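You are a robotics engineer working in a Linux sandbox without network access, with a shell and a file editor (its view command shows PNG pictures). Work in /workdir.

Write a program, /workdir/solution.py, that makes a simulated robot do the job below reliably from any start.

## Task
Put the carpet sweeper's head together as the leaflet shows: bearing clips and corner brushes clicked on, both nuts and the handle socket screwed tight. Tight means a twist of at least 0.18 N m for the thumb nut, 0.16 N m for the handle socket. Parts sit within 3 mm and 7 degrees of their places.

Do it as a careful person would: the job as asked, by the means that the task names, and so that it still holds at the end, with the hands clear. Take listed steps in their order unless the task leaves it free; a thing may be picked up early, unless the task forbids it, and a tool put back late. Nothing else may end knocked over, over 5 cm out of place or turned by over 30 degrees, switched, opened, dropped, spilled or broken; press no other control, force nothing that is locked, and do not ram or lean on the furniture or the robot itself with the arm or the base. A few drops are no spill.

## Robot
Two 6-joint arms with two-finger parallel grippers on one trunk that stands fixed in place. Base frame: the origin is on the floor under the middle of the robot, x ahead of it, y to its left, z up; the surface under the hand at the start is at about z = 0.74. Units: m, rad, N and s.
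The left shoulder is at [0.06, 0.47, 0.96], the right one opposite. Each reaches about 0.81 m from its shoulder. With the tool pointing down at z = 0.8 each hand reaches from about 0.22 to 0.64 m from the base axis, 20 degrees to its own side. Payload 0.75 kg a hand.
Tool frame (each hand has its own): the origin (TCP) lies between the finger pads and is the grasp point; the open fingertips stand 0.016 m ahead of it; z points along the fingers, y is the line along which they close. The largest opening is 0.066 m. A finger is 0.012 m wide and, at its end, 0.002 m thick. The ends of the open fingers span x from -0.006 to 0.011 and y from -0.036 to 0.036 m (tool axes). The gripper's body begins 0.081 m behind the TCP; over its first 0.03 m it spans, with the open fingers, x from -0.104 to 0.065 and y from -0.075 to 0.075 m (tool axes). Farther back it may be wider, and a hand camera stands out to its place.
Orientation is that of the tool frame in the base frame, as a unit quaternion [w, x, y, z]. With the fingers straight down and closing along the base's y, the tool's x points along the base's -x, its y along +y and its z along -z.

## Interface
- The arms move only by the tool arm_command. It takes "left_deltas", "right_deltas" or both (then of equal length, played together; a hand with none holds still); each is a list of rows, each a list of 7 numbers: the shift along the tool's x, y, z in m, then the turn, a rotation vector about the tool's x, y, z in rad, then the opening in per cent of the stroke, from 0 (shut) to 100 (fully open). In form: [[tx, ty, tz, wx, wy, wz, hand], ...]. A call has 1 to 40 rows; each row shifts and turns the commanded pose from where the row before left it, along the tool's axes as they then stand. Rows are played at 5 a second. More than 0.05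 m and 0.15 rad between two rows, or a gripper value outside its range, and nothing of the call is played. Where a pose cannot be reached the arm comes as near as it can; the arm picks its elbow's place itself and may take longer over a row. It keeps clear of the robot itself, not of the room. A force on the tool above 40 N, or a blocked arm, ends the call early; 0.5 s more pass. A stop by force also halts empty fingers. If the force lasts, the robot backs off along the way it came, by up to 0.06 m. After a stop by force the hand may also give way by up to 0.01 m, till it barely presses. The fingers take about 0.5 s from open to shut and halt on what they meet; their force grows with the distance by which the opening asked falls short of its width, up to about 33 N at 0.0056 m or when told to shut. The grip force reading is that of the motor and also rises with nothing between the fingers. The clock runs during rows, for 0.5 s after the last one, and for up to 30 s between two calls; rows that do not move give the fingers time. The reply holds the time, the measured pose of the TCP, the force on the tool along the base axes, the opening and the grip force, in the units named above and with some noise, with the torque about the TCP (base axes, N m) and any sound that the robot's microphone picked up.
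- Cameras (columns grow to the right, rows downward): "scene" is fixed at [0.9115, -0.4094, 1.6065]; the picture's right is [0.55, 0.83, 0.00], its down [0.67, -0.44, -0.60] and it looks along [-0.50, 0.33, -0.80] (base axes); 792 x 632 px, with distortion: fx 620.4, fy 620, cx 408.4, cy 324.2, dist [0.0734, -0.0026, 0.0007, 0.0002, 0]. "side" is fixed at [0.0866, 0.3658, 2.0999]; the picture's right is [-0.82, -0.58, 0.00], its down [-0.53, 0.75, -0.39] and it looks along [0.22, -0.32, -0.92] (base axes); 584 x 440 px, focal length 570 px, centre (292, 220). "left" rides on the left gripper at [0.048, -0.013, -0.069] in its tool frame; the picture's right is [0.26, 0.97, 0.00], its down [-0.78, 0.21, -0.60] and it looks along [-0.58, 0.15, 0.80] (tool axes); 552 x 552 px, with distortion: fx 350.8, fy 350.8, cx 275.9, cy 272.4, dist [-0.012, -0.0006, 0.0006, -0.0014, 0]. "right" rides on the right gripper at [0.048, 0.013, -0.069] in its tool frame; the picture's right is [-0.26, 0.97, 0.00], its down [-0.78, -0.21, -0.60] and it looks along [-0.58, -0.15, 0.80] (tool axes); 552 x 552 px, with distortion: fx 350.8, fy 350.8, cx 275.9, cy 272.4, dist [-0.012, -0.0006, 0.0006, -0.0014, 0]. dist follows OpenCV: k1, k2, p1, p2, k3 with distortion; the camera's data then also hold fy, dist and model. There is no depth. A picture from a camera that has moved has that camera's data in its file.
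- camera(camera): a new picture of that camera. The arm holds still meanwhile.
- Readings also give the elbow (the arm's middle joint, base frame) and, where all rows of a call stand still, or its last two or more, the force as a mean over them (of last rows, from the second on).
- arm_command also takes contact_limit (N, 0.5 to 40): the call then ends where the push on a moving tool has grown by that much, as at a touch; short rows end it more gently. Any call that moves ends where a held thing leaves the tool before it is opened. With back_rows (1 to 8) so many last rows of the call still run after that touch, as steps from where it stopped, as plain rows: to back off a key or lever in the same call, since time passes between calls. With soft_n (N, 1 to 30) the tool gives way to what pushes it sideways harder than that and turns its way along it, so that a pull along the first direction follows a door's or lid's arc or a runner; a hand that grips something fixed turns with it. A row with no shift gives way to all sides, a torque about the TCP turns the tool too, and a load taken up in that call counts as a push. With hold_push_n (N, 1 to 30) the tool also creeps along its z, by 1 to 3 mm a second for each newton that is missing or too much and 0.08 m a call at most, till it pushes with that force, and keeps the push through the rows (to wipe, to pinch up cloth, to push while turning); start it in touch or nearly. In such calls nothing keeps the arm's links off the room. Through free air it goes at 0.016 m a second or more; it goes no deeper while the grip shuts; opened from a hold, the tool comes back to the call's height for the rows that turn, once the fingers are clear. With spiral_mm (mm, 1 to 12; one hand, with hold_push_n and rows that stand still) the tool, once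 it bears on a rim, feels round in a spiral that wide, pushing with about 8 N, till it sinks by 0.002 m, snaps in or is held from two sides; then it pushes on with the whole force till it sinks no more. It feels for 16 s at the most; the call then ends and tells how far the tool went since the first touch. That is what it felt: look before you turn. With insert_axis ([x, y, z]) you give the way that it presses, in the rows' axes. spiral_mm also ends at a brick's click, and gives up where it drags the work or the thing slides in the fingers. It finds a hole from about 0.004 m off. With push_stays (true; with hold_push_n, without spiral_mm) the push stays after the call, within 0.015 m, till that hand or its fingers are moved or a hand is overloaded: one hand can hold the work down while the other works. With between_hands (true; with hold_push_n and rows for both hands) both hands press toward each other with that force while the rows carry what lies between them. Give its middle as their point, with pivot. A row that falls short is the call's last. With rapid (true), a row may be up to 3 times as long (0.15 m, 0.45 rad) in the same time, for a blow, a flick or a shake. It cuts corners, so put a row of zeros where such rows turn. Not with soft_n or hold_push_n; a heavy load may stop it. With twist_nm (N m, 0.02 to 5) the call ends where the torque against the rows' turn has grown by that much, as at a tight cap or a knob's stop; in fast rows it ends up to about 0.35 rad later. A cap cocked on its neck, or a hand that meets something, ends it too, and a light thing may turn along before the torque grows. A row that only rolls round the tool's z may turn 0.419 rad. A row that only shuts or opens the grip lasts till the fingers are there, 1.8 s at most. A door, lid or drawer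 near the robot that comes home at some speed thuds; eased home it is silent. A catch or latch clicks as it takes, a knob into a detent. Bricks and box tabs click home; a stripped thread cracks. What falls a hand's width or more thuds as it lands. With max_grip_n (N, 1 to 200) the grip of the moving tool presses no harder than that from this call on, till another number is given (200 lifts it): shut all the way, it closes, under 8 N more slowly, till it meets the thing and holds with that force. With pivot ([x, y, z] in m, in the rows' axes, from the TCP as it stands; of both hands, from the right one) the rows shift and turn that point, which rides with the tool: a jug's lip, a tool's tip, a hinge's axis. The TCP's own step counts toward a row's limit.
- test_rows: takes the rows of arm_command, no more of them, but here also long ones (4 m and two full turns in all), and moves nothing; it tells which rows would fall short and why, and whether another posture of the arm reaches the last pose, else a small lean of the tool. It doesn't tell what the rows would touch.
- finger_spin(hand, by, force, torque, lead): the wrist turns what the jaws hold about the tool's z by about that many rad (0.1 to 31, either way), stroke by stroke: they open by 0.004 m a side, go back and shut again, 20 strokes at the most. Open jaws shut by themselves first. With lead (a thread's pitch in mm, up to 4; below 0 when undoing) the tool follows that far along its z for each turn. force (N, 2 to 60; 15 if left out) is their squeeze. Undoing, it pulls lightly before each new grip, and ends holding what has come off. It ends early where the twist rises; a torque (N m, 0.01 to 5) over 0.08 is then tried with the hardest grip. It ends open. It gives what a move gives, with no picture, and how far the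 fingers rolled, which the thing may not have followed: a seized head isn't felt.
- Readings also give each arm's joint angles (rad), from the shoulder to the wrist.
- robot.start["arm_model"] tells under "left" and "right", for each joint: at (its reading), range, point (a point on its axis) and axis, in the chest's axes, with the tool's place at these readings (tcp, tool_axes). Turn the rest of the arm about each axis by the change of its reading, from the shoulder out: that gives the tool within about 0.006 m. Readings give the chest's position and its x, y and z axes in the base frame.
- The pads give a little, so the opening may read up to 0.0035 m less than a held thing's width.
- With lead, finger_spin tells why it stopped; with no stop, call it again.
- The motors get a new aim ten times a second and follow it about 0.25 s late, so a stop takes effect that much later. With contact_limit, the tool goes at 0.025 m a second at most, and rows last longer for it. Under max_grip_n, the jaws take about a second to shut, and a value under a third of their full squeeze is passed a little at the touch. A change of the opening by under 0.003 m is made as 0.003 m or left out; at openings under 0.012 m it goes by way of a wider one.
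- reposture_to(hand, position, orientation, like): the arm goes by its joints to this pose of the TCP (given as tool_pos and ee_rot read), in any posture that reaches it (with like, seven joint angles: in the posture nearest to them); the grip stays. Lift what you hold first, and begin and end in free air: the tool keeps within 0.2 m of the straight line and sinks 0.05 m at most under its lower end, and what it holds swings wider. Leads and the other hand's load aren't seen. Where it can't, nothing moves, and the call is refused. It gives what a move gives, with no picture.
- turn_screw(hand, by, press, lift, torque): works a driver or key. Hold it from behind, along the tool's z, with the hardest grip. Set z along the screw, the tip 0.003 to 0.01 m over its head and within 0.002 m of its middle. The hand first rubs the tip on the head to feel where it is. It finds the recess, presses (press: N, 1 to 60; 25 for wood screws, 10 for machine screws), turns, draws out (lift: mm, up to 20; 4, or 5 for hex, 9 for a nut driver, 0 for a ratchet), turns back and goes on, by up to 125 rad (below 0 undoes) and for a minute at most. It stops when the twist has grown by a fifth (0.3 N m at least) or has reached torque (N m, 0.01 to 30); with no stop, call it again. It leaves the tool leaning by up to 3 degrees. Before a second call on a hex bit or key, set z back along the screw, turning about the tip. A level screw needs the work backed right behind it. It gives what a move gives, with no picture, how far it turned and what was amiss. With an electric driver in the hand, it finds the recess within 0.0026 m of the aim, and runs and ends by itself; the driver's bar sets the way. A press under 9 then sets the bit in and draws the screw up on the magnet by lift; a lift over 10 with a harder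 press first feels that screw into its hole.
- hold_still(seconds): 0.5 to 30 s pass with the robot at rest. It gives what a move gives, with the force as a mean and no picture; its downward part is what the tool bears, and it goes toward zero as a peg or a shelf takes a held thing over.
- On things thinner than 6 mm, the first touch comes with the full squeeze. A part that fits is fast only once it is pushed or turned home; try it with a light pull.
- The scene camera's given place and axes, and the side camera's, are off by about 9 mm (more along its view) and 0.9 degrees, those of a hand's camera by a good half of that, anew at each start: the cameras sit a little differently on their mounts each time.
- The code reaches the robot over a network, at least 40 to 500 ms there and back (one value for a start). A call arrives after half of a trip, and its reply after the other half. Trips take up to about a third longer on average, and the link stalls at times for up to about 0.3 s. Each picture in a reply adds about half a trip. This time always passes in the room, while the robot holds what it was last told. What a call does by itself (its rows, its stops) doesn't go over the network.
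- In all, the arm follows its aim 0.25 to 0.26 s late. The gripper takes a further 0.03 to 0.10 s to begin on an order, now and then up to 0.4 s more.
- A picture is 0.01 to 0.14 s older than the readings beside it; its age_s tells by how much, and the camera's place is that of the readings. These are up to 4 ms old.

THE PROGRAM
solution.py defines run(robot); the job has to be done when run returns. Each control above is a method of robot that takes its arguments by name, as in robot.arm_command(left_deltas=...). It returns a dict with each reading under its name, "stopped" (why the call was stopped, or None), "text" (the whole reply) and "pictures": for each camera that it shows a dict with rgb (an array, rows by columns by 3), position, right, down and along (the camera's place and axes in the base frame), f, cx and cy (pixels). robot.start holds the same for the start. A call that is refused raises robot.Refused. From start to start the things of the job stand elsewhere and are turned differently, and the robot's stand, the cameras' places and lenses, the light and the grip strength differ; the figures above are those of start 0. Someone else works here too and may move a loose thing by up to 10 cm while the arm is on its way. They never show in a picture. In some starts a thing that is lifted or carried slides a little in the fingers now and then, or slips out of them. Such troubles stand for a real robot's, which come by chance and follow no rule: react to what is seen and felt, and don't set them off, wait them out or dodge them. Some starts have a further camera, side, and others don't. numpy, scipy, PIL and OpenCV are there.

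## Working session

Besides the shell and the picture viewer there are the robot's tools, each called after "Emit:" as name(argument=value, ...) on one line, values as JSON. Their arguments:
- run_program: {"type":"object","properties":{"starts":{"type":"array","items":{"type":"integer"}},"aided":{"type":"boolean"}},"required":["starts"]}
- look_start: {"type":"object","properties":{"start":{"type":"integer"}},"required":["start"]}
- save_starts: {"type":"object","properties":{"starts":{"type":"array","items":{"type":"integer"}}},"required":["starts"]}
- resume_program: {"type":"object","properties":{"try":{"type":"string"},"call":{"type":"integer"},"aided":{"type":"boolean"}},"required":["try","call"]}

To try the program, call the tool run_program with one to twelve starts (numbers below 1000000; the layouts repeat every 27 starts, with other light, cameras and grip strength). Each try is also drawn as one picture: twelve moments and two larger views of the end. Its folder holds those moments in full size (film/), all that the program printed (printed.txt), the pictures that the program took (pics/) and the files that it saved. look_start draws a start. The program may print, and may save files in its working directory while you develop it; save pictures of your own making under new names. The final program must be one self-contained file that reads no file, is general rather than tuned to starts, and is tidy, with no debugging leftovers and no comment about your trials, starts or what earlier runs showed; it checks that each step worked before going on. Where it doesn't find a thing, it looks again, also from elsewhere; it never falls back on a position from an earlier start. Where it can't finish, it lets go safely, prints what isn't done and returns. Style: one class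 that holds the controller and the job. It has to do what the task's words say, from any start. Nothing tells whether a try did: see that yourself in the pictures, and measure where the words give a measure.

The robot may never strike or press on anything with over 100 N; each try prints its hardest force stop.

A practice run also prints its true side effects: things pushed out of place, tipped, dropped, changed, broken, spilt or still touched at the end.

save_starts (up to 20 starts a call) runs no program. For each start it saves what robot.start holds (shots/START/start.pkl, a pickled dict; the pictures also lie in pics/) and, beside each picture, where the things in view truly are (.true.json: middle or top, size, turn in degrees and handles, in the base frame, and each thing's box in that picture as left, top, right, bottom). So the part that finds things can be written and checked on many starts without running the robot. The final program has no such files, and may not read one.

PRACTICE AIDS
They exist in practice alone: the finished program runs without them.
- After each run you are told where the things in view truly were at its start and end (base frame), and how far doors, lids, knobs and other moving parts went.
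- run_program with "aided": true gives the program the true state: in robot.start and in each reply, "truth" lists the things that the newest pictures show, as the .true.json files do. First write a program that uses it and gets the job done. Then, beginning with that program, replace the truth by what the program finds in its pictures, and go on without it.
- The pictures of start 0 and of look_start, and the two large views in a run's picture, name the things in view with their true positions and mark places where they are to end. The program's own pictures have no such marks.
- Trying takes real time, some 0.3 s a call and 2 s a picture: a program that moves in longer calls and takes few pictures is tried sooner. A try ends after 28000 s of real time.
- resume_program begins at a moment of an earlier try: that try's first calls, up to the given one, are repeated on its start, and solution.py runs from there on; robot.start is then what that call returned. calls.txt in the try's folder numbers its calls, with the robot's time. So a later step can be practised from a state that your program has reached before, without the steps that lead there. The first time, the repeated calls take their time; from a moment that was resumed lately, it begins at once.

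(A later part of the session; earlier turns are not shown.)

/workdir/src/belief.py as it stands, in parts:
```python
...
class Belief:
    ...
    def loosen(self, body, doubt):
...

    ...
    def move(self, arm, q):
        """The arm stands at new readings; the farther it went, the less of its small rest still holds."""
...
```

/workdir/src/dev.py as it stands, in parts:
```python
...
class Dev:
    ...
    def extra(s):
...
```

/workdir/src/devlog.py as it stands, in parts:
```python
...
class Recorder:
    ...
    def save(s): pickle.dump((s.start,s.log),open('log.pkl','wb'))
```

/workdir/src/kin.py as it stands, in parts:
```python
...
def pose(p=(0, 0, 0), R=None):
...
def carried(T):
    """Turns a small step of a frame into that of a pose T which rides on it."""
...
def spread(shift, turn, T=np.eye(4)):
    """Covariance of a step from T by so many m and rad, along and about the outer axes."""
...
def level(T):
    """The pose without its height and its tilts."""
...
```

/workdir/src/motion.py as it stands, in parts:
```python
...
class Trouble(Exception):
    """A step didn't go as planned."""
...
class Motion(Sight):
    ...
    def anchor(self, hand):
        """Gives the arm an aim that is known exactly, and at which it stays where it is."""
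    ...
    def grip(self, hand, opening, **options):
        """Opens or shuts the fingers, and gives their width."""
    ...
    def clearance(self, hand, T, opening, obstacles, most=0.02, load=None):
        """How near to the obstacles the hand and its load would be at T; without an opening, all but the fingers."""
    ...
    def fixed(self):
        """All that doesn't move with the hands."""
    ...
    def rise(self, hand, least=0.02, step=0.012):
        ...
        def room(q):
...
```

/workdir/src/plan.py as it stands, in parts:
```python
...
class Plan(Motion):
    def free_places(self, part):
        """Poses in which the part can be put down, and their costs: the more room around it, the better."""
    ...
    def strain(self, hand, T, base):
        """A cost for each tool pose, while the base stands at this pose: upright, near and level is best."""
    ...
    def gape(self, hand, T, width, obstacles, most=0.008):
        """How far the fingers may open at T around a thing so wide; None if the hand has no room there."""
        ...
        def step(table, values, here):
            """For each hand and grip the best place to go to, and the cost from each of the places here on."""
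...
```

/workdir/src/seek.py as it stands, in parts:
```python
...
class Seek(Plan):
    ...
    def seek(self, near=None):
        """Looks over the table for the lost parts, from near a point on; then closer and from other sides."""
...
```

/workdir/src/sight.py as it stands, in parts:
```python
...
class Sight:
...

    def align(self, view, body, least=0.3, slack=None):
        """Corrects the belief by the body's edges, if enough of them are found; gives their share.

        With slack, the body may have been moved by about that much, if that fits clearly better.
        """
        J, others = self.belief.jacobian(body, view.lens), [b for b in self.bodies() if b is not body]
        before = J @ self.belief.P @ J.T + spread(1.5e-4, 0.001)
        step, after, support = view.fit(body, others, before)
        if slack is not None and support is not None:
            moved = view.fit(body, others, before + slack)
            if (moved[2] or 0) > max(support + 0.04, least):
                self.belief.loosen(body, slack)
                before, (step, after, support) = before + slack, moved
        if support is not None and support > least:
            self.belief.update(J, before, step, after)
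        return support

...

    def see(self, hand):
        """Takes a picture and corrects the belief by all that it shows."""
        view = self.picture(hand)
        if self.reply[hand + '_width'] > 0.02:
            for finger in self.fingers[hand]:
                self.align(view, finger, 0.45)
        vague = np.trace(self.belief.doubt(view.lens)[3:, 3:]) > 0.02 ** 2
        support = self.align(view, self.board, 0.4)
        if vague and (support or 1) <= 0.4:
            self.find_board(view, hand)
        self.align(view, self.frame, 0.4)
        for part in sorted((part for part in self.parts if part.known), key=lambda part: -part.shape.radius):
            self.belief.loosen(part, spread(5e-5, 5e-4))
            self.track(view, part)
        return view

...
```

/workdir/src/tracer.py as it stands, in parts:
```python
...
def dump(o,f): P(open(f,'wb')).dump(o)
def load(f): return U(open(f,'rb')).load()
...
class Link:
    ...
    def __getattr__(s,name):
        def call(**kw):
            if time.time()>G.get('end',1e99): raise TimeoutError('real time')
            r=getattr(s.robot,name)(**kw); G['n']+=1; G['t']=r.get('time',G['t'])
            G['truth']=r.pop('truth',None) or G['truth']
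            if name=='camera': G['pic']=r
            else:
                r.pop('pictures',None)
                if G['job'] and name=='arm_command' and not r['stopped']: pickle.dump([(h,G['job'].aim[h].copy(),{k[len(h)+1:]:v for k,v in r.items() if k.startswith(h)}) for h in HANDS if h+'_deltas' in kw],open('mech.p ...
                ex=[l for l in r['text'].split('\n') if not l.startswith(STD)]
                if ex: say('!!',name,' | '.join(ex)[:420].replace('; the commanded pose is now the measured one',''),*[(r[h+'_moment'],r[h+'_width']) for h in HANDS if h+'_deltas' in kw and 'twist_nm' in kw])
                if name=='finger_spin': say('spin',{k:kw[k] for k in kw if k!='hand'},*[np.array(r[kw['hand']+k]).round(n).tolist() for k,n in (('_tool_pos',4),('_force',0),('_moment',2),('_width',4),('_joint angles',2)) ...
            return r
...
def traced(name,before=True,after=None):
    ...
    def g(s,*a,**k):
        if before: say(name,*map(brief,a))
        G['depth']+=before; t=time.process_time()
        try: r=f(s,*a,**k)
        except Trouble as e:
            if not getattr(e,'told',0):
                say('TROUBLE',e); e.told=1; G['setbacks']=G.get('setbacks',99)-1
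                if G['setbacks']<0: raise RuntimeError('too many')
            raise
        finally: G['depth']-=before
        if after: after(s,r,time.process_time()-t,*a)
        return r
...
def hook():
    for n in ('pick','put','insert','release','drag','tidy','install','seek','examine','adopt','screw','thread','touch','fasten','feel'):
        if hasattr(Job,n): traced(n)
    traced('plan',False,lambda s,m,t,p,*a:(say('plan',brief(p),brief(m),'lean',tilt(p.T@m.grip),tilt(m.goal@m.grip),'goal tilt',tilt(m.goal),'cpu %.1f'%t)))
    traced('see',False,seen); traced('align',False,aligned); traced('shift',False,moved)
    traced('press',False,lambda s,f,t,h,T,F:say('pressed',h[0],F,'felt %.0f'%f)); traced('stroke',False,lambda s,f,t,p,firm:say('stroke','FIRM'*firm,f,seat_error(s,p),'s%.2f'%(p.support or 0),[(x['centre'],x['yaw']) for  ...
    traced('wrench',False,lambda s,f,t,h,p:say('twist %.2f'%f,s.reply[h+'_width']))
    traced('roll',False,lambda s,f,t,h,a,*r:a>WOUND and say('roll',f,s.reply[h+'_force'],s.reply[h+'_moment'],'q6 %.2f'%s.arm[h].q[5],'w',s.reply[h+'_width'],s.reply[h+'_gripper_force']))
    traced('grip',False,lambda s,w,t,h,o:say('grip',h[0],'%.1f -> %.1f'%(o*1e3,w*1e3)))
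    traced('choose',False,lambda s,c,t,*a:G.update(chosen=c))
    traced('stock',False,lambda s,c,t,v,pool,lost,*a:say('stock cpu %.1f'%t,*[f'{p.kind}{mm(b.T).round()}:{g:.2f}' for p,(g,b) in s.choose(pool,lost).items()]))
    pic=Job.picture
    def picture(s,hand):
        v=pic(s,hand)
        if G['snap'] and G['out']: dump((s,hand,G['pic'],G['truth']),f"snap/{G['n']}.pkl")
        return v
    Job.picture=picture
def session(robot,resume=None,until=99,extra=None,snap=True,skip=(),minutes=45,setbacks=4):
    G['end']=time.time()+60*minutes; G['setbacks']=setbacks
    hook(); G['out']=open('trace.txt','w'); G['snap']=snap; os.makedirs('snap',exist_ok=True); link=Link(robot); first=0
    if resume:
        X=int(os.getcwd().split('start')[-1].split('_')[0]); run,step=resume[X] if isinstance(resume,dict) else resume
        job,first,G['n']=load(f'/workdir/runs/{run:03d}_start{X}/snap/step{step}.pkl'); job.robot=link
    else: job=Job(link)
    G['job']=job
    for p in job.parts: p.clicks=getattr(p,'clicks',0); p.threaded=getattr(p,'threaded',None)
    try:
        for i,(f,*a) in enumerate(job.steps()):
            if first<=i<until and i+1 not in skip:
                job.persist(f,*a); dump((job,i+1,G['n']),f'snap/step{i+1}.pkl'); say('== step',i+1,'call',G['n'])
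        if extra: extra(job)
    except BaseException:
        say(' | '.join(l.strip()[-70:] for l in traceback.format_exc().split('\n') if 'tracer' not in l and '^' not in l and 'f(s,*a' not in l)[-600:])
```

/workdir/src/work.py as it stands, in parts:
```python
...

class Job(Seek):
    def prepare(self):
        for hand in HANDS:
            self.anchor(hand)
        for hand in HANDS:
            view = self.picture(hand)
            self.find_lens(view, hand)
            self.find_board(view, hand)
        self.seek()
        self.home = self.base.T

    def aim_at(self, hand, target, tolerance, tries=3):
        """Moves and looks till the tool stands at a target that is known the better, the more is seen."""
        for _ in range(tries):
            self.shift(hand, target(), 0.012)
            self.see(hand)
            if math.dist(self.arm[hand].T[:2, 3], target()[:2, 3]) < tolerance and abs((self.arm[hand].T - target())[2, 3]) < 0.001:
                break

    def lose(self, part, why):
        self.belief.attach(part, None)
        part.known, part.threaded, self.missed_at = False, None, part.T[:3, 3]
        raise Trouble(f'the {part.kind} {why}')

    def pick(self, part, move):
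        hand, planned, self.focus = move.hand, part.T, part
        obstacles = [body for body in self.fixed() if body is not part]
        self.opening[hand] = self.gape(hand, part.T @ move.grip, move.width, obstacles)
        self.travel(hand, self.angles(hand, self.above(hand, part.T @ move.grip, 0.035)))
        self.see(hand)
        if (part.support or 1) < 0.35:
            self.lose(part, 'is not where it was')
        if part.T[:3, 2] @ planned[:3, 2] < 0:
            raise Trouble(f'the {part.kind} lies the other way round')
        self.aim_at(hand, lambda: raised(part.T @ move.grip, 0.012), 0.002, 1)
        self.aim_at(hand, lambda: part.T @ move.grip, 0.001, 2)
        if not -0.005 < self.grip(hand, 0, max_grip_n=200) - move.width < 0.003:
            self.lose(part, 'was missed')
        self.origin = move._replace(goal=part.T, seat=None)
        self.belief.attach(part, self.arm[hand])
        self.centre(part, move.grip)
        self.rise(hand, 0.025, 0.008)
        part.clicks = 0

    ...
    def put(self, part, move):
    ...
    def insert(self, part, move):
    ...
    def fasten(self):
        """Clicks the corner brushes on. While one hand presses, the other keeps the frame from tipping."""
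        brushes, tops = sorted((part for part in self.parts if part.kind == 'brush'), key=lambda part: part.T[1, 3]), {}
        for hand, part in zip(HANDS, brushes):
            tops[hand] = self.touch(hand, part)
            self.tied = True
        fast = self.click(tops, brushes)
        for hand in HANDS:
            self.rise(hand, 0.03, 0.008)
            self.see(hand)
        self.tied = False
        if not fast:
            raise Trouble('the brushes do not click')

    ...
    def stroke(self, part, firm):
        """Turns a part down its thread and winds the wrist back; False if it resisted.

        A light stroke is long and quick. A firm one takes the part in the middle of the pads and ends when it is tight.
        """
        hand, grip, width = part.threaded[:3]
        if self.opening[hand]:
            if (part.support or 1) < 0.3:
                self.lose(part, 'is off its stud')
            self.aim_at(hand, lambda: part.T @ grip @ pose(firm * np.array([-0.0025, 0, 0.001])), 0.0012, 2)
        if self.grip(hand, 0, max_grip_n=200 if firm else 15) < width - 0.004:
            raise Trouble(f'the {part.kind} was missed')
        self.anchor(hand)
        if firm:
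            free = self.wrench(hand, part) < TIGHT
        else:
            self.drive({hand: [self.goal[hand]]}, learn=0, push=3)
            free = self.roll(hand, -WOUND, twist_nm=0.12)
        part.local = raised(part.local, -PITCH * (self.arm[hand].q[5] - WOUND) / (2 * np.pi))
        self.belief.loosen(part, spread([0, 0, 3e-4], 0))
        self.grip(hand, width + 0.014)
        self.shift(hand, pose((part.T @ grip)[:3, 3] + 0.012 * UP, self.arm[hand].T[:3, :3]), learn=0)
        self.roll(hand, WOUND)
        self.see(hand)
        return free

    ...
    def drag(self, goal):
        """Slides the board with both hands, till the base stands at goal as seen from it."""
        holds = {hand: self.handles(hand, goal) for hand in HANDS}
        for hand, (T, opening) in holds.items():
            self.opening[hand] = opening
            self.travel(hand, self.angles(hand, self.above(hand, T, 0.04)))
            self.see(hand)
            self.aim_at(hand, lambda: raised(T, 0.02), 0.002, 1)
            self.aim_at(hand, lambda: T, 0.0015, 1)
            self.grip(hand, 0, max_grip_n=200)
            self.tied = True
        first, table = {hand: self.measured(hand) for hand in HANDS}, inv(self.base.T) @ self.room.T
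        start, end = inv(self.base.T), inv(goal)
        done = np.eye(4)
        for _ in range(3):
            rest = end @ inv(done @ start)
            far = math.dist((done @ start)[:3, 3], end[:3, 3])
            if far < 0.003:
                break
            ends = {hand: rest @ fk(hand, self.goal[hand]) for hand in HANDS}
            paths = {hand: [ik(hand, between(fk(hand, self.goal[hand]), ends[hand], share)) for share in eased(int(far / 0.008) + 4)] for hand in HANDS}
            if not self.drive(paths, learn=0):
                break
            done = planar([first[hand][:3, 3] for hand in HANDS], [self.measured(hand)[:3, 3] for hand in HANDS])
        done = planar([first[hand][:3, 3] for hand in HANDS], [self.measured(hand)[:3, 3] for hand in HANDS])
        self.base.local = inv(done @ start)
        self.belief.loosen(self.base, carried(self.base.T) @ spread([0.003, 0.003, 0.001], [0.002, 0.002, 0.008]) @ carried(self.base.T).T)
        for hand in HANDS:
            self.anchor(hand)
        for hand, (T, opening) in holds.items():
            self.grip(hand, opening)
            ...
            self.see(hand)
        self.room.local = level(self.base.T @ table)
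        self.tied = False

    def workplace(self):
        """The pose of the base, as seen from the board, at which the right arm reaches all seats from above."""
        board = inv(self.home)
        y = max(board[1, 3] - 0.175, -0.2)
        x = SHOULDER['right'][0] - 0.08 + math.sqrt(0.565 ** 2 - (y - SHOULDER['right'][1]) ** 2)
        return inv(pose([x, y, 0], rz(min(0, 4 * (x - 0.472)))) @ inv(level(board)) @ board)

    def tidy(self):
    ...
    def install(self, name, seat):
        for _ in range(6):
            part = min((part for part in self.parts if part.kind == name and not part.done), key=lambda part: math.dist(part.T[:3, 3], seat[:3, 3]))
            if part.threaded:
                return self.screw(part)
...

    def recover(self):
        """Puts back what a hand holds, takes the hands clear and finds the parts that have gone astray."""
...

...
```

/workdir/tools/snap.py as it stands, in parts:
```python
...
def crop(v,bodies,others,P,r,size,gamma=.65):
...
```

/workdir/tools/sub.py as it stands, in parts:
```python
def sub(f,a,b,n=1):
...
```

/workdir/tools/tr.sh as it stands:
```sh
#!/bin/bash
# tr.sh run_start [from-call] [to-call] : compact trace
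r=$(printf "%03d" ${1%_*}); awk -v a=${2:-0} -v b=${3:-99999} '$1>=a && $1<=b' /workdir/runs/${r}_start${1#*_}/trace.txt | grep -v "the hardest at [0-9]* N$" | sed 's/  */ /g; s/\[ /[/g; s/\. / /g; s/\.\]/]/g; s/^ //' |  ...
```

```bash
cd /workdir; W=130 tools/tr.sh 32_0 318 | grep -v "shift r\|see r\|grip r\|roll True" | sed 's/\[(\[.*//'
```

```text
324 548 feel right nut@[80 -1 104]t0 [80 0 91] 0.0126 0.0010
333 567 stroke True [0.5 -0.3 6.8] [-0 -0 2.8] s0.74 
333 567 screw nut@[80 -1 97]t0
345 584 stroke True [0.5 -0.3 5.6] [-0 -0.1 2.8] s0.76 
355 599 stroke True [0.5 -0.3 4.6] [-0 -0.1 2.8] s0.74 
365 614 stroke True [0.5 -0.3 3.7] [-0 -0.2 2.8] s0.74 
377 631 stroke True [0.6 -0.3 2.8] [-0.1 -0.3 2.8] s0.72 
389 648 stroke True [0.8 -0.2 1.9] [-0.1 -0.4 2.8] s0.72 
401 664 stroke True [0.8 -0.2 1 ] [-0.1 -0.4 2.8] s0.72 
409 674 !! arm_command stopped in row 6 (right hand): the torque grew by the amount asked ([-0.04, 0.01, 0.03], 0.0257)
410 674 roll False [-5.5, -3.4, -0.4] [0.19, -0.28, 0.11] q6 -1.19 w 0.0252 14.8
414 678 stroke False [0.9 -0.2 0.7] [-0.1 -0.5 2.8] s0.71 
424 687 twist 0.36 0.0247
428 690 stroke FIRM False [0.8 -0.2 0.6] [-0.1 -0.6 2.8] s0.71 
429 693 == step 20 call 429
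429 693 install nut [-80 0 91]
429 693 plan nut@[-194 -65 7]t0 r>[-81 -1 91]SEAT lean 0 0 goal tilt 0 cpu 0.4
429 693 pick nut@[-194 -65 7]t0 r>[-81 -1 91]SEAT
438 708 thread nut@[-194 -64 33]t0 r>[-81 -1 91]SEAT
445 718 feel right nut@[-82 -1 105]t0 [-80 0 91] 0.0126 0.0010
454 737 stroke True [1.2 -0.2 8.1] [0 0 -2.1] s0.74 
454 737 screw nut@[-80 -1 99]t0
464 754 stroke True [1.3 -0.2 7.4] [0 -0 -2.1] s0.74 
474 771 stroke True [1.3 -0.1 6.6] [0 -0 -2.1] s0.70 
484 788 stroke True [1.4 -0.2 5.9] [0 0 -2.1] s0.73 
494 804 stroke True [1.4 -0.2 5.3] [0.1 0.1 -2.1] s0.73 
504 819 stroke True [1.4 -0.2 4.5] [0.1 0.1 -2.1] s0.71 
514 834 stroke True [1.5 -0.2 3.7] [0.1 0.1 -2.1] s0.72 
524 849 stroke True [1.5 -0.3 2.9] [0.1 0.1 -2.1] s0.71 
530 857 !! arm_command stopped in row 7 (right hand): the torque grew by the amount asked ([0.14, -0.09, -0.07], 0.0231)
531 858 roll False [-1.9, -2.4, -1.4] [0.13, -0.17, 0.09] q6 -0.35 w 0.0229 15.2
535 862 stroke False [1.6 -0.1 2.5] [0.1 0.2 -2.1] s0.66 
540 867 twist 0.36 0.0255
544 870 stroke FIRM False [1.6 0.1 2.7] [0.2 0.2 -2.1] s0.73 
545 873 == step 21 call 545
545 873 install socket [0 0 136]
545 873 plan socket@[-106 -257 40]t0 r>[-1 -1 136]SEAT lean 0 0 goal tilt 0 cpu 1.6
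545 873 pick socket@[-106 -257 40]t0 r>[-1 -1 136]SEAT
555 894 thread socket@[-106 -256 66]t0 r>[-1 -1 136]SEAT
563 910 feel right socket@[-2 -2 151]t0 [0 0 136] 0.0148 0.0010
572 928 stroke True [0.3 -0.8 6.3] [-0 0 7.3] s0.75 
572 928 screw socket@[-1 -2 142]t0
584 944 stroke True [0.3 -0.8 4.6] [-0 0.1 7.3] s0.79 
594 960 stroke True [0.3 -0.8 3.6] [-0 0.1 7.3] s0.76 
604 975 stroke True [0.2 -0.8 2.5] [-0 0.2 7.3] s0.79 
612 986 !! arm_command stopped in row 12 (right hand): the torque grew by the amount asked ([-0.09, -0.05, -0.19], 0.0239)
613 986 roll False [-0.1, 0.3, 0.0] [0.09, 0.05, 0.14] q6 0.98 w 0.0239 13.2
617 992 stroke False [0.3 -0.8 1.6] [-0 0.2 7.3] s0.80 
630 1004 twist 0.39 0.0234
634 1007 stroke FIRM False [0.3 -0.7 1.5] [-0 0.2 7.3] s0.78 
635 1010 == step 22 call 635
635 1010 drag [-563 28 -748]
646 1030 see l b0.73 f0.00 
647 1032 shift l miss [0.1 0.9 0.3] F [0 -0 3] w34.3 
648 1032 see l b0.72 f0.00 
649 1034 shift l miss [-1.6 0.4 -0.8] F [-2 3 3] w34.3 
650 1034 see l b0.68 f0.00 
651 1035 grip l 0.0 -> 23.9
657 1047 grip l 34.0 -> 33.8
660 1053 shift l miss [-1.4 1.5 -1.5] F [-1 0 -6] w33.8 
661 1053 see l b0.76 f0.00 
661 1053 == step 23 call 661
```

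```bash
cd /workdir; ls runs/032_start0/film/; python - <<'E'
from PIL import Image
im=Image.open('runs/032_start0/film.png'); print(im.size); im.crop((0,600,1280,1000)).save('v/a.png')
E
cat src/detect.py
```

```text
00_519s.png
01_548s.png
02_608s.png
03_642s.png
04_677s.png
05_715s.png
06_794s.png
07_836s.png
08_884s.png
09_930s.png
10_1034s.png
11_1053s.png
(1280, 1000)
import copy
from vision import *
from models import *


def lying_flat(kind, T, within):
    """The pose in which a part near T lies flat on the mat or on the table; None if that is too far from T."""
    shape, rests = SHAPES[kind], KINDS[kind].rests[:KINDS[kind].stands]
    ups = np.array([rest[2] @ turn[:3, :3] for rest, _ in rests for turn in KINDS[kind].turns]).reshape(-1, 3)
    if np.max(ups @ T[2, :3], initial=0) > 0.98:
        R = rot(np.cross(T[:3, :3] @ ups[np.argmax(ups @ T[2, :3])], UP)) @ T[:3, :3]
        flat = shape.resting(R, [*T[:2, 3], 0 if on_mat(T[:3, 3]) > 0 else -0.008])
        if np.abs(apply(flat - T, shape.corners)[:, 2]).max() < within:
            return flat


class Search:
    """Looks in a view for parts, among what the known bodies don't explain."""

    def __init__(self, view, bodies):
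        self.view, self.bodies, self.maps = copy.copy(view), [Body(body.kind, body.T, shape=body.shape) for body in bodies], {}
        self.view.lens = Body('lens', view.T)
        rays = view.rays(view.grid(4))
        depth, colour = view.cast(bodies, rays)
        rows = len(range(2, view.size[1], 4))
        self.depth = np.minimum(depth, 5).reshape(rows, -1)
        self.spot = view.T[:3, 3] + rays.reshape(rows, -1, 3) * self.depth[..., None]
        self.like = [likeness(view.hue, c) for c in range(GLARE)]
        for c in (YELLOW, BRASS):
            self.like[c] = np.maximum(self.like[c], likeness(view.hue, GLARE))
        self.known = np.max(self.like, axis=0) - 2
        for c in np.unique(colour):
            where = cv2.dilate((colour == c).reshape(rows, -1).astype(np.uint8), np.ones((2, 2)))
            where = cv2.resize(where, tuple(view.size), interpolation=cv2.INTER_NEAREST) > 0
            self.known[where] = np.maximum(self.known, self.like[c])[where]
        self.like[ANY] = np.max(self.like[DARK:], axis=0) - 1

    def odds(self, colour):
        """For each pixel, how much better this colour explains it than the known bodies do."""
        if colour not in self.maps:
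            self.maps[colour] = np.clip(self.like[colour] - self.known, 0 if colour == BRISTLE else -2, 2)
        return self.maps[colour]

    def paint(self, kind, T, shifts):
        """How well the colours suit a part at T, moved by each of the shifts in pixels: 1 at best."""
        view, shape = self.view, SHAPES[kind]
        corners = view.project(apply(T, shape.corners))
        uv = corners.min(0) + np.ptp(corners, axis=0) * (np.mgrid[-3:19, -3:19].reshape(2, -1).T + 0.5) / 16
        depth, colour = view.cast([Body(kind, T, shape=shape)], view.rays(uv))
        inside = np.isfinite(depth)
        rim = (cv2.dilate(inside.reshape(22, 22).astype(np.uint8), np.ones((5, 5))).ravel() > 0) & ~inside
        at = uv + shifts[:, None]
        cell = np.clip(at // 4, 0, np.array(self.depth.shape[::-1]) - 1).astype(int)
        seen = view.shows(at) & (rim | (self.depth[cell[..., 1], cell[..., 0]] > depth - 0.015))
        worth = -1.3 * rim * np.maximum(sample(self.odds(KINDS[kind].colour), at), 0)
        for c in np.unique(colour[inside]):
            k = inside & (colour == c)
            worth[:, k] = sample(self.odds(c), at[:, k])
        return (worth * seen).sum(1) / (2 * inside.sum() + 1)

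    def seeds(self, kind, wanted):
        """Pixels around which there is most of the part's colour, and the height of what lies behind them."""
        size = np.sort(SHAPES[kind].high - SHAPES[kind].low) * self.view.f[0] / np.median(self.depth) / 4
        heat = cv2.resize(np.maximum(self.odds(KINDS[kind].colour), -0.3), self.depth.shape[::-1], interpolation=cv2.INTER_AREA)
        heat = cv2.GaussianBlur(heat, (0, 0), min(0.28 * math.sqrt(size[1] * size[2]), 20))
        peaks = np.argwhere((heat == cv2.dilate(heat, np.ones((5, 5)))) & (heat > 0.12) & wanted(self.spot) & (self.spot[..., 2] < 0.1))
        return [(peak[::-1] * 4.0 + 2, self.spot[(*peak, 2)]) for peak in sorted(peaks, key=lambda peak: -heat[tuple(peak)])]

    def guesses(self, kind, seed, level):
        """Poses in which the part may lie around a pixel, for each of its ways to rest or to lean; the best first."""
        view, shape, eye = self.view, SHAPES[kind], self.view.T[:3, 3]

        def placed(uv, R, tops):
            ray = view.rays(uv[None])[0]
            for top in tops:
                point = eye + ray * (top - (shape.corners @ R[2]).min() - eye[2]) / min(ray[2], -0.1)
                if on_mat(point) > 0:
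                    break
            return pose(point, R)

        ways = [(rest, period, np.eye(3), (0, -0.008) if level < 0.03 else (level,)) for rest, period in KINDS[kind].rests]
        point = placed(seed, ways[0][0], (0,))[:3, 3]
        if abs(on_mat(point) + shape.radius / 3) < 0.6 * shape.radius + 0.006:
            outward = unit([on_mat(point) - on_mat(point + 1e-4 * axis) for axis in np.eye(3)])
            most = math.asin(min(0.8, 0.02 / shape.radius))
            ways += [(*ways[0][:2], rot(np.cross(UP, outward) * tilt), (-0.008,)) for tilt in np.linspace(most, 0.1, int(most / 0.14) + 1)]
        for rest, period, lean, tops in ways:
            found = []
            for yaw in range(0, max(period, 1), 20 if shape.radius < 0.05 else 10):
                R, uv = lean @ rz(math.radians(yaw)) @ rest, seed
                for reach in (0.6, 0.15):
                    T = placed(uv, R, tops)
                    shifts = np.mgrid[-3:4, -3:4].reshape(2, -1).T / 3 * reach * shape.radius * view.f / math.dist(eye, T[:3, 3])
                    scores = self.paint(kind, T, shifts)
                    uv = uv + shifts[scores.argmax()]
                found.append((scores.max(), placed(uv, R, tops)))
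            yield sorted(found, key=lambda guess: -guess[0])

    def find(self, kind, wanted, count=3, care=2):
        """Likely poses of such a part at the wanted spots, each after its grade; the best first."""
        found = []
        for seed, level in self.seeds(kind, wanted)[:count]:
            guesses = [guess for way in self.guesses(kind, seed, level) for guess in way[:care]]
            least = max(0.03, max(guess[0] for guess in guesses) - 0.15 * care)
            graded = [self.grade(kind, T) for score, T in guesses if score > least]
            found += sorted(graded, key=lambda g: -g[0])[:care - 1]
        return sorted(found, key=lambda g: -g[0])

    def grade(self, kind, T):
        """Fits a part near T. Its grade is the sum of how well its edges and its colours agree, each up to 1.

        Away from the mat's edge, lying flat is likelier than any other pose.
        """
        shape, flat = SHAPES[kind], lying_flat(kind, T, 0.002)
        slack = 0.002 + 0.03 * shape.radius
        leans = abs(on_mat(T[:3, 3])) < shape.radius and abs(KINDS[kind].rests[0][0][2] @ T[2, :3]) > 0.55
        tries = [(T, spread([slack, slack, 0.0015], [0.07, 0.07, 0.1], T), 0.04 if leans else 0.2)]
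        if flat is not None:
            tries.append((flat, spread([slack, slack, 6e-4], [0.008, 0.008, 0.1], flat), 0))
        graded = []
        for T, doubt, odd in tries:
            step, _, support = self.view.fit(Body(kind, T, shape=shape), self.bodies, doubt)
            T = T @ step_of(step)
            graded.append(((support or 0) + self.paint(kind, T, np.zeros((1, 2)))[0] - odd, T))
        return max(graded, key=lambda g: g[0])
```

View /workdir/v/a.png

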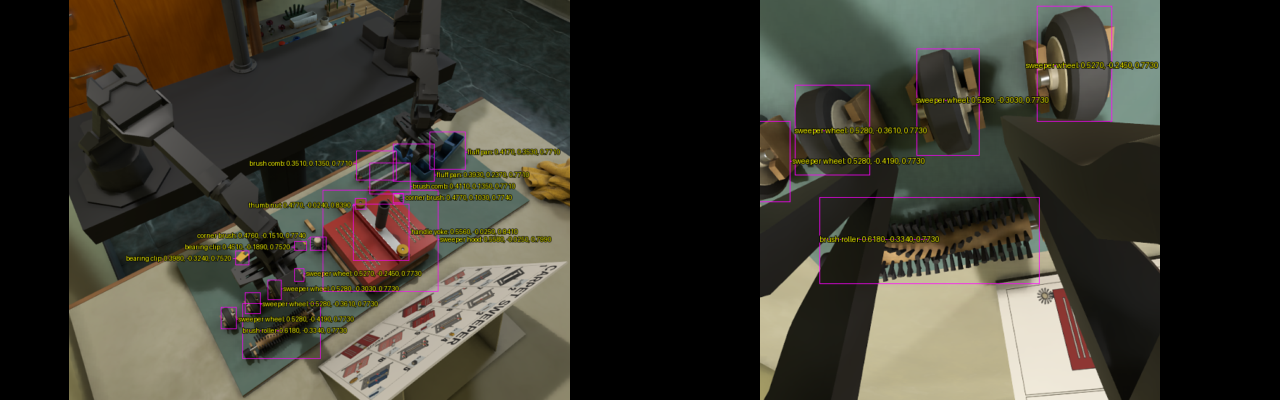

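```bash
cd /workdir; cat src/vision.py; sed -n 1,133p src/shapes.py; ls runs/032_start0; cat runs/032_start0/printed.txt | head -5
```

```text
import numpy as np
import cv2
from shapes import *

# For each colour: the logarithms of red over green, of blue over green and of the brightness; then their spreads.
PALETTE = np.array([
    [-0.13, -0.15, 4.55, 0.025, 0.025, 0.30], [0.09, -0.25, 4.95, 0.025, 0.06, 0.30],
    [0.04, -0.08, 3.85, 0.04, 0.06, 0.45], [0.26, -0.47, 4.30, 0.05, 0.11, 0.40],
    [0.28, -1.30, 4.75, 0.05, 0.40, 0.33], [-0.42, 0.26, 4.20, 0.18, 0.11, 0.35],
    [1.00, -0.27, 4.35, 0.27, 0.09, 0.36], [0.04, -0.18, 4.75, 0.05, 0.11, 0.46],
    [0.08, -0.22, 4.90, 0.035, 0.09, 0.45], [0.28, -1.05, 4.60, 0.07, 0.28, 0.50],
    [0.02, -0.09, 4.55, 0.03, 0.05, 0.35], [0.10, -0.25, 4.40, 0.25, 0.35, 0.60],
    [0.04, -0.12, 3.75, 0.05, 0.07, 0.40], [0.10, -0.60, 5.35, 0.09, 0.20, 0.15]], np.float32)


def sample(image, uv):
    flat = uv.reshape(-1, uv.shape[-2], 2).astype(np.float32)
    found = cv2.remap(image, flat, None, cv2.INTER_LINEAR, borderMode=cv2.BORDER_REPLICATE)
    return found.reshape(uv.shape[:-1] + image.shape[2:])


def likeness(hue, colour):
    """Log likelihood of picture values under a colour."""
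    centre, width = PALETTE[colour, :3], PALETTE[colour, 3:]
    return -3 * np.log1p((((hue - centre) / width) ** 2).sum(-1) / 3) - np.log(width).sum(-1)


class View:
    """A picture, and the body of the camera that took it."""

    def __init__(self, picture, lens):
        self.lens = lens
        self.told = pose(picture['position'], rot(rotvec(np.array([picture[k] for k in ('right', 'down', 'along')]).T)))
        self.f = np.array([picture['f'], picture.get('fy', picture['f'])])
        self.c = np.array([picture['cx'], picture['cy']])
        self.dist = np.array(picture.get('dist', [0] * 5), float)
        self.rgb = np.asarray(picture['rgb'])
        self.size = np.array(self.rgb.shape[1::-1])
        self.tone = cv2.GaussianBlur(self.rgb.astype(np.float32), (0, 0), 0.7) + 8
        red, green, blue = cv2.split(self.tone)
        self.hue = np.log(cv2.merge([red / green, blue / green, (red + green + blue) / 3]))
        off, cast = self.hue[::6, ::6].reshape(-1, 3) - PALETTE[MAT, :3], np.zeros(3)
        for width in (0.08, 0.06, 0.04, 0.04):
            w = np.exp(-0.5 * (((off - cast) / [width, width, 0.3]) ** 2).sum(1))
            cast = w @ off / (w.sum() + 30)
        self.hue -= cast.astype(np.float32)

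    @property
    def T(self):
        return self.lens.T

    def pixels(self, X):
        """Pixels of points given in the camera's axes."""
        p = X[..., :2] / np.maximum(X[..., 2:], 1e-3)
        x, y = p[..., 0], p[..., 1]
        r2 = np.minimum(x * x + y * y, 4)
        k1, k2, p1, p2 = self.dist[:4]
        bend = np.stack([2 * p1 * x * y + p2 * (r2 + 2 * x * x), p1 * (r2 + 2 * y * y) + 2 * p2 * x * y], -1)
        return (p * (1 + k1 * r2 + k2 * r2 * r2)[..., None] + bend * (r2 < 4)[..., None]) * self.f + self.c

    def project(self, P):
        return self.pixels(apply(inv(self.T), P))

    def rays(self, uv):
        """Directions through pixels, in the board's axes."""
        X = np.ones((len(uv), 3))
        X[:, :2] = (uv - self.c) / self.f
        for _ in range(2):
            X[:, :2] += (uv - self.pixels(X)) / self.f
        return X @ self.T[:3, :3].T

    def grid(self, step):
        return np.mgrid[step // 2:self.size[1]:step, step // 2:self.size[0]:step][::-1].reshape(2, -1).T.astype(float)

    def shows(self, uv):
        return np.all((uv > 3) & (uv < self.size - 4), axis=-1)

    def cast(self, bodies, rays, shrink=0.0):
        """Depth and colour of what each ray meets first."""
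        depth, colour, eye = np.full(len(rays), np.inf), np.full(len(rays), ANY), self.T[:3, 3]
        for body in bodies:
            T = body.T
            d, c = body.shape.cast((eye - T[:3, 3]) @ T[:3, :3], rays @ T[:3, :3], shrink)
            nearer = d < depth
            depth[nearer], colour[nearer] = d[nearer], c[nearer]
        return depth, colour

    def seams(self, T):
        """How clearly the two fine seams of the socket show where they would if it lay at T."""
        eye = apply(inv(T), self.T[:3, 3])
        turn, z = np.meshgrid(math.atan2(eye[1], eye[0]) + np.linspace(-0.7, 0.7, 15), np.add.outer([-24.3, 20.2], np.arange(-10, 11) / 4))
        points = np.stack([12.2 * np.cos(turn), 12.2 * np.sin(turn), z], -1) / 1000
        grey = sample(self.hue[..., 2], self.project(apply(T, points))).mean(1).reshape(2, -1)
        return np.clip((np.minimum(grey[:, :-8], grey[:, 8:]) - grey[:, 4:-4]).max(1), 0, 0.1).sum()

    def fit(self, body, others, doubt):
        """Lays a body's edges on the picture's: the step there, the doubt left and the share of edges found."""
        edges = Edges(self, body.shape, body.T, others)
        if edges.count < 12:
            return np.zeros(6), doubt, None
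        swing = np.sqrt(np.percentile(((edges.slope @ doubt) * edges.slope).sum(1), 85))
        reach, firm, step = int(np.clip(2.5 * swing + 2, 3, 26)), np.linalg.inv(doubt), np.zeros(6)
        starts = np.random.default_rng(0).multivariate_normal(step, doubt, 2 * reach - 5) * (np.arange(2 * reach - 5) > 0)[:, None]
        for reach in (reach, 3):
            if step.any():
                edges = Edges(self, body.shape, body.T @ step_of(step), others)
                if edges.count < 12:
                    return np.zeros(6), doubt, None
            edges.search(reach)
            change, left, support = edges.settle(starts, step, firm, max(reach / 5, 1.2))
            step, starts = gap(body.T, body.T @ step_of(step) @ step_of(change)), np.zeros((1, 6))
        return step, left, support


class Edges:
    """The edge points of a shape that a view should show, and the picture's edges near each."""

    def __init__(self, view, shape, T, others, most=450):
        M = inv(view.T) @ T
        k = shape.outline(inv(M)[:3, 3])
        X = apply(M, shape.point[k])
        uv = view.pixels(X)
        along = (view.pixels(X + 0.1 * shape.tangent[k] @ M[:3, :3].T) - uv) * 10
        share = np.minimum(np.linalg.norm(along, axis=1) / 2.5, 1) * (X[:, 2] > 0.015) * view.shows(uv)
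        i = np.flatnonzero(np.arange(len(k)) * 0.618034 % 1 < share * min(1, 2 * most / (share.sum() + 1)))
        scene = [Body('', T, shape=shape), *others]
        i = i[view.cast(scene, X[i] @ view.T[:3, :3].T, 1.5e-4)[0] > 1 - 6e-4 / X[i, 2]]
        self.view, self.scene, self.count = view, scene, len(i)
        X = self.X = X[i]
        self.uv, self.along = uv[i], unit(along[i])
        self.normal = self.along[:, ::-1] * [1, -1]
        g = self.normal * view.f / X[:, 2:]
        g = np.column_stack([g, -(g * X[:, :2]).sum(1) / X[:, 2]]) @ M[:3, :3]
        self.slope = np.hstack([g, np.cross(shape.point[k[i]], g)])

    def search(self, reach):
        """Finds the best edges of the picture within so many pixels of each point."""
        steps = np.arange(-reach - 2, reach + 3)
        line = self.uv[:, None] + steps[:, None] * self.normal[:, None]
        tones = [sample(self.view.tone, line + s * self.along[:, None]) for s in (-1.5, 0, 1.5)]
        tone = sum(tones) / 3
        rise = np.linalg.norm(tone[:, 2:] - tone[:, :-2], axis=2)
        before, here, after = rise[:, :-2], rise[:, 1:-1], rise[:, 2:]
        cross = np.linalg.norm(tones[2] - tones[0], axis=2)[:, 2:-2]
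        strength = np.maximum((here - 0.7 * cross) / (tone[:, 2:-2].mean(2) + 14) - 0.03, 0)
        strength *= (here >= before) * (here > after) * self.view.shows(line[:, 2:-2]) / (strength + 0.15)
        strength *= self._sense(sample(self.view.hue, line))
        offset = steps[2:-2] + 0.5 * (after - before) / np.maximum(2 * here - before - after, 1e-6)
        best = np.argsort(-strength, axis=1)[:, :2 + reach // 3]
        self.strength = np.take_along_axis(strength, best, 1)
        self.offset = np.clip(np.take_along_axis(offset, best, 1), -reach - 1, reach + 1)

    def sides(self):
        """The colours that should lie behind and ahead of each point."""
        rays = self.view.rays(np.vstack([self.uv + s * self.normal for s in (-1.5, 1.5)]))
        return self.view.cast(self.scene, rays)[1].reshape(2, -1)

    def _sense(self, hue):
        """How well the change of colour along each line suits the two sides of the edge."""
        a, b = self.sides()
        change = PALETTE[b, :3] - PALETTE[a, :3]
        weight = change / (PALETTE[a, 3:] ** 2 + PALETTE[b, 3:] ** 2)
        full = (weight * change).sum(1)[:, None]
        share = ((hue[:, 4:] - hue[:, :-4]) * weight[:, None]).sum(2) / (full + 1e-6)
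        return np.where((full > 5) & (np.maximum(a, b) < ANY)[:, None], np.clip(0.2 + 2 * share, 0.05, 1), 1)

    def settle(self, starts, behind, firm, blur):
        """Slides the shape from each start to the nearest edges, and gives the best outcome."""
        for sigma in np.geomspace(blur, 0.9, 7):
            miss = (starts @ self.slope.T)[..., None] - self.offset
            w = self.strength * np.exp(-0.5 * (miss / sigma) ** 2)
            total = w.sum(2)
            scale = 1 / (total + 0.12) / (4 * sigma ** 2)
            H = firm + (self.slope.T * (total * scale)[:, None]) @ self.slope
            pull = ((w * miss).sum(2) * scale) @ self.slope + (starts + behind) @ firm
            starts = starts - np.linalg.solve(H, pull[..., None])[..., 0]
        best = np.argmax(np.log(total + 0.12).sum(1) / 4 - (((starts + behind) @ firm) * (starts + behind)).sum(1) / 2)
        self.found = total[best] / (total[best] + 0.12)
        return starts[best], np.linalg.inv(H[best]), self.found.mean()
import itertools
import numpy as np
from scipy.linalg import block_diag
from scipy.spatial import ConvexHull
from kin import *

MAT, TABLE, DARK, WOOD, YELLOW, BLUE, RED, STEEL, CREAM, BRASS, GREY, ANY, BRISTLE, GLARE = range(14)
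BOTH, UP = (-1, 1), np.array([0, 0, 1.0])


def solid(corners, colour, sharp=True):
    """A convex solid, in mm; only a sharp one shows its edges in a picture."""
    return np.array(corners, float) / 1000, colour, sharp


def box(x, y, z, colour, sharp=True):
    return solid(list(itertools.product(x, y, z)), colour, sharp)


def cylinder(axis, span, radius, colour, at=(0, 0), sharp=True):
    """A cylinder along an axis (0, 1 or 2); at holds its two other coordinates."""
    sides = 12 if radius < 5 else 24
    turn = np.arange(sides) * 2 * np.pi / sides
    ring = np.column_stack([np.cos(turn), np.sin(turn)]) * radius * (1 + 3.3 / sides ** 2) + at
    return solid(np.vstack([np.insert(ring, axis, end, axis=1) for end in span]), colour, sharp)


def hull(a, b):
    return np.vstack([a[0], b[0]]), *a[1:]


class Shape:
    """A rigid thing made of convex solids, with points along its edges."""

    def __init__(self, solids, step=0.002):
        planes, edges = [], []
        for i, (corners, _, _) in enumerate(solids):
            hull = ConvexHull(corners)
            planes.append(np.unique(hull.equations.round(6), axis=0))
            normal = hull.equations[:, :3]
            for (f, k), g in np.ndenumerate(hull.neighbors):
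                if f < g and normal[f] @ normal[g] < 0.9999:
                    a, b = corners[np.delete(hull.simplices[f], k)]
                    n = max(1, round(np.linalg.norm(b - a) / step))
                    along = a + (np.arange(n)[:, None] + 0.5) / n * (b - a)
                    edges.append(np.hstack([along, np.tile([*(b - a) / n, *normal[f], *normal[g], i], (n, 1))]))
        self.corners = np.vstack([s[0] for s in solids])
        self.low, self.high = self.corners.min(0), self.corners.max(0)
        self.middle, self.radius = (self.low + self.high) / 2, math.dist(self.low, self.high) / 2
        self.colour = np.array([s[1] for s in solids])
        self.planes = np.vstack(planes).astype(np.float32)
        self.first = np.cumsum([0] + [len(p) for p in planes[:-1]])
        P, tangent, a, b, number = np.hsplit(np.vstack(edges), [3, 6, 9, 12])
        number = number.ravel().astype(int)
        over_a, over_b = (self._filling(P + 2e-4 * unit(d)) for d in (a - b, b - a))
        crease = (a * b).sum(1) < 0.8
        seam = crease & ((over_a < 0) != (over_b < 0)) & (np.maximum(over_a, over_b) == self.colour[number])
        seam &= self._filling(P + 2e-4 * (a + b)) < 0
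        buried = (over_a >= 0) & (over_b >= 0)
        keep = np.array([s[2] for s in solids])[number] & ~seam & ~buried
        self.point, self.tangent, self.crease = P[keep], tangent[keep], crease[keep]
        self.faces = a[keep], b[keep]
        cell = np.unique(np.floor(P[~buried] / 0.003), axis=0, return_index=True)[1]
        self.skin = P[~buried][cell]

    def _outside(self, P):
        """How far each point lies outside of each solid."""
        return np.maximum.reduceat(P.astype(np.float32) @ self.planes[:, :3].T + self.planes[:, 3], self.first, axis=1)

    def _filling(self, P):
        d = self._outside(P)
        return np.where(d.min(1) < 0, self.colour[d.argmin(1)], -1)

    def distance(self, P, most):
        """Least distance of the points from the shape, up to most; negative within it."""
        P = P[np.all((P > self.low - most) & (P < self.high + most), axis=1)]
        return min(most, float(self._outside(P).min())) if len(P) else most

    def resting(self, R, at):
        """Its pose when it lies on a level top at this point, turned by R."""
        return pose(np.subtract(at, [0, 0, (self.corners @ R[2]).min()]), R)

    def outline(self, eye):
        """Which edge points are on a crease or a rim as seen from eye."""
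        a, b = (((eye - self.point) * n).sum(1) > 0 for n in self.faces)
        return np.flatnonzero((a != b) | (self.crease & a))

    def cast(self, eye, rays, shrink=0.0):
        """For each ray, how many of its lengths away it meets the shape, and the colour there."""
        rays = np.where(np.abs(rays) < 1e-9, 1e-9, rays)
        depth, colour = np.full(len(rays), np.inf), np.full(len(rays), ANY)
        a, b = (self.low - eye) / rays, (self.high - eye) / rays
        near = np.flatnonzero(np.maximum(np.minimum(a, b).max(1), 0) < np.maximum(a, b).min(1))
        height = (self.planes @ [*eye, 1] + shrink).astype(np.float32)
        for k in np.array_split(near, -(-len(near) // 1000)) if len(near) else ():
            fall = rays[k].astype(np.float32) @ -self.planes[:, :3].T + np.float32(1e-12)
            t = height / fall
            enter = np.maximum.reduceat(np.where(fall > 0, t, 0), self.first, axis=1)
            leave = np.minimum.reduceat(np.where(fall < 0, t, 1e6), self.first, axis=1)
            enter[(enter >= leave) | (enter <= 0)] = np.inf
            depth[k], colour[k] = enter.min(1), self.colour[enter.argmin(1)]
        return depth, colour


class Body:
    """A thing, a hand or a camera, posed on its parent; without a parent, on the board."""

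    def __init__(self, kind, local, parent=None, shape=None):
        self.kind, self.local, self.parent, self.shape = kind, local, parent, shape

    @property
    def T(self):
        return self.parent.T @ self.local if self.parent else self.local

    def apart(self, other, most):
        """Distance between the shapes of two bodies, up to most."""
        M = inv(other.T) @ self.T
        if other.shape.distance(apply(M, [self.shape.middle]), most + self.shape.radius) >= most + self.shape.radius:
            return most
        return min(other.shape.distance(apply(M, self.shape.skin), most), self.shape.distance(apply(inv(M), other.shape.skin), most))

    def overlaps(self, other):
        """Whether the two bodies can't both be where they are said to be."""
        M = inv(other.T) @ self.T
        return any(np.all(np.abs(apply(N, a.shape.middle) - b.shape.middle) < (b.shape.high - b.shape.low) / 2 + 0.002)
                   for a, b, N in ((self, other, M), (other, self, inv(M))))

    def effect(self):
        """The step of the pose, in its own axes, that a change of each of its unknowns makes."""
        return np.eye(6)

    def correct(self, change):
        self.local = self.local @ step_of(change)
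calls.txt
film
film.png
mech.pkl
pics
printed.txt
snap
solution.py
trace.txt
```

```bash
cd /workdir; df -h . | tail -1; du -sh runs | tail -1; python - <<'E'
import sys; sys.path.insert(0,'tools')
from sub import sub
sub('sight','''    def align(self, view, body, least=0.3, slack=None):''','''    def align(self, view, body, least=0.3, slack=None, loose=None):''')
sub('sight','''With slack, the body may have been moved by about that much, if that fits clearly better.''','''With slack, the body (or else the loose one) may have been moved by about that much, if that fits clearly better.''')
sub('sight','''            moved = view.fit(body, others, before + slack)
            if (moved[2] or 0) > max(support + 0.04, least):
                self.belief.loosen(body, slack)
                before, (step, after, support) = before + slack, moved
''','''            share = J[:, self.belief.at[loose or body]]
            wider = before + share @ slack @ share.T
            moved = view.fit(body, others, wider)
            if (moved[2] or 0) > max(support + (0.12 if loose else 0.04), least):
                self.belief.loosen(loose or body, slack)
                before, (step, after, support) = wider, moved
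''')
sub('sight','''        support = self.align(view, self.board, 0.4)
        if vague''','''        support = self.align(view, self.board, 0.6)
        if (support or 1) <= 0.6:
            support = self.align(view, self.board, 0.4, self.shove(), self.base)
        if vague''')
sub('sight','''    def see(self, hand):''','''    def shove(self):
        """By how much the base may seem to have moved when the board was pushed."""
        return carried(self.base.T) @ spread([0.003, 0.003, 5e-4], [0.001, 0.001, 0.008]) @ carried(self.base.T).T

    def see(self, hand):''')
sub('work','''self.belief.loosen(self.base, carried(self.base.T) @ spread([0.003, 0.003, 0.001], [0.002, 0.002, 0.008]) @ carried(self.base.T).T)''','''self.belief.loosen(self.base, 2 * self.shove())''')
sub('work','''        for hand, (T, opening) in holds.items():
            self.grip(hand, opening)
        for hand in HANDS:
            self.rise(hand, 0.05, 0.008)
            self.see(hand)
        self.room.local = level(self.base.T @ table)
        self.tied = False
''','''        self.room.local = level(self.base.T @ table)
        for hand, (T, opening) in holds.items():
            self.grip(hand, opening)
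        for hand in HANDS:
            self.rise(hand, 0.05, 0.008)
            self.see(hand)
        self.room.local, self.tied = level(self.base.T @ table), False
        if math.dist(inv(self.base.T)[:2, 3], end[:2, 3]) > 0.015:
            raise Trouble('the board does not get there')
''')
sub('work','''            if (part.support or 1) < 0.3:
                self.lose(part, 'is off its stud')
''','''            if (part.support or 1) < 0.3:
                raise Trouble(f'the {part.kind} is not seen on its stud')
''')
sub('work','''            self.see(hand)
        free = True
''','''            self.see(hand)
            if (part.support or 1) < 0.3:
                self.lose(part, 'is off its stud')
        free = True
''')
sub('work',"part.known, part.threaded, self.missed_at = False, None, part.T[:3, 3]","part.known, part.done, part.threaded, self.missed_at = False, False, None, part.T[:3, 3]")
sub('work',"        self.origin = move._replace(goal=part.T, seat=None)\n","        self.held = move.width\n")
sub('work','''        for _ in range(6):
            part = min((part for part in self.parts if part.kind == name and not part.done), key=lambda part: math.dist(part.T[:3, 3], seat[:3, 3]))
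''','''        """Brings a part of this name to a seat, by way of the mat if it has to be taken anew, and fits it."""
        for _ in range(6):
            parts = sorted((part for part in self.parts if part.kind == name), key=lambda part: math.dist(part.T[:3, 3], seat[:3, 3]))
            if parts[0].done and math.dist(parts[0].T[:3, 3], seat[:3, 3]) < 0.01:
                return
            part = next(part for part in parts if not part.done)
''')
sub('work','''        brushes, tops =''','''        for seat in KINDS['brush'].seats:
            self.install('brush', seat)
        brushes, tops =''')
sub('work','''                self.see(hand)
                self.aim_at(hand, lambda: pose(part.T[:3, 3] + 0.005''','''                self.see(hand)
                if (part.support or 1) < 0.3:
                    self.lose(part, 'is off its seat')
                self.aim_at(hand, lambda: pose(part.T[:3, 3] + 0.005''')
s=open('src/work.py').read()
a=s.index('    def recover(')
s=s[:a]+'''    def put_away(self, hand, part):
        """Sets down what the hand holds, wherever there is room."""
        places, fees = self.free_places(part)
        places = (places[:, None] @ KINDS[part.kind].turns).reshape(-1, 4, 4)
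        tools = places @ inv(part.local)
        costs = self.strain(hand, tools, self.base.T) + np.repeat(fees, len(KINDS[part.kind].turns))
        for i in np.argsort(costs)[:200]:
            if costs[i] < np.inf and self.gape(hand, tools[i], self.held, self.fixed()):
                return self.put(part, Move(hand, inv(part.local), self.held, places[i], None))
        raise Trouble(f'no place to put the {part.kind} down')

    def withdraw(self):
        """Takes the hands clear of the work, and empties them."""
        self.tied = False
        for hand in HANDS:
            self.anchor(hand)
            part, width = self.load(hand), self.reply[hand + '_width']
            if part and width < self.held - 0.005:
                with contextlib.suppress(Trouble):
                    self.lose(part, 'has slipped out')
            if not self.load(hand) and self.opening[hand] == 0:
                self.grip(hand, min(OPEN, width + 0.008))
            if self.clearance(hand, self.arm[hand].T, self.width(hand), self.fixed(), 0.015, self.load(hand)) < 0.015:
                self.rise(hand, 0.03, 0.006)
        for hand in HANDS:
            if self.load(hand):
                self.see(hand)
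                self.put_away(hand, self.load(hand))

    def persist(self, action, *details):
        """Does a step. After a setback it takes the hands clear, finds what has gone astray and tries anew."""
        for attempt in range(8):
            try:
                if attempt:
                    self.withdraw()
                    self.seek(self.missed_at)
                action(*details)
                return True
            except (Trouble, ValueError, self.robot.Refused) as trouble:
                print(f'Setback: {trouble}.')
        return False

    def steps(self):
        yield self.prepare,
        yield self.tidy,
        yield lambda: self.drag(self.workplace()),
        for name, kind in KINDS.items():
            for seat in kind.seats:
                yield self.install, name, seat
            if name == 'brush':
                yield self.fasten,

    def finish(self):
        """Empties the hands, slides the board back to where it lay and takes the hands clear."""
        self.parts = [part for part in self.parts if part.known]
        self.persist(self.withdraw)
        if self.home is not None and math.dist(inv(self.base.T)[:2, 3], inv(self.home)[:2, 3]) > 0.02:
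            if not self.persist(self.drag, self.home):
                print('Not done: the board is not back in its place.')
        for hand in HANDS:
            self.persist(self.park, hand)

    def run(self):
        whole = all(self.persist(*step) for step in self.steps())
        left = [part.kind for part in self.parts if not part.done or part.kind in ('clip', 'brush') and not part.clicks]
        print('The sweeper is put together.' if whole else f'Not done: {", ".join(left)}.')
        self.finish()
'''
s=s.replace('''class Job(Seek):
''','''class Job(Seek):
    def __init__(self, robot):
        super().__init__(robot)
        self.home = self.missed_at = self.held = None

''')
s=s.replace('''        self.seek()
        self.home = self.base.T''','''        self.seek()
        self.home = pose([0.002, 0, 0]) @ self.base.T''')
open('src/work.py','w').write(s)
sub('tracer',"raise RuntimeError('too many')","raise KeyboardInterrupt('too many')")
sub('tracer',"raise TimeoutError('real time')","raise KeyboardInterrupt('real time')")
sub('tracer',"        if extra: extra(job)","        if extra: extra(job)\n        if until>50: job.finish(); say('== finished')")
sub('tracer',"job.persist(f,*a); dump(","assert job.persist(f,*a); dump(")
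sub('tracer',"'screw','thread',","'screw','thread','withdraw','put_away',")
E
grep -n "origin" src/work.py; cat tools/sub.py
```

```text
/dev/vda        252G  6.6G   75G   9% /
4.8G	runs
def sub(f,a,b,n=1):
    f='/workdir/src/'+f+'.py'; s=open(f).read(); assert a in s,(f,a); open(f,'w').write(s.replace(a,b,n))
```

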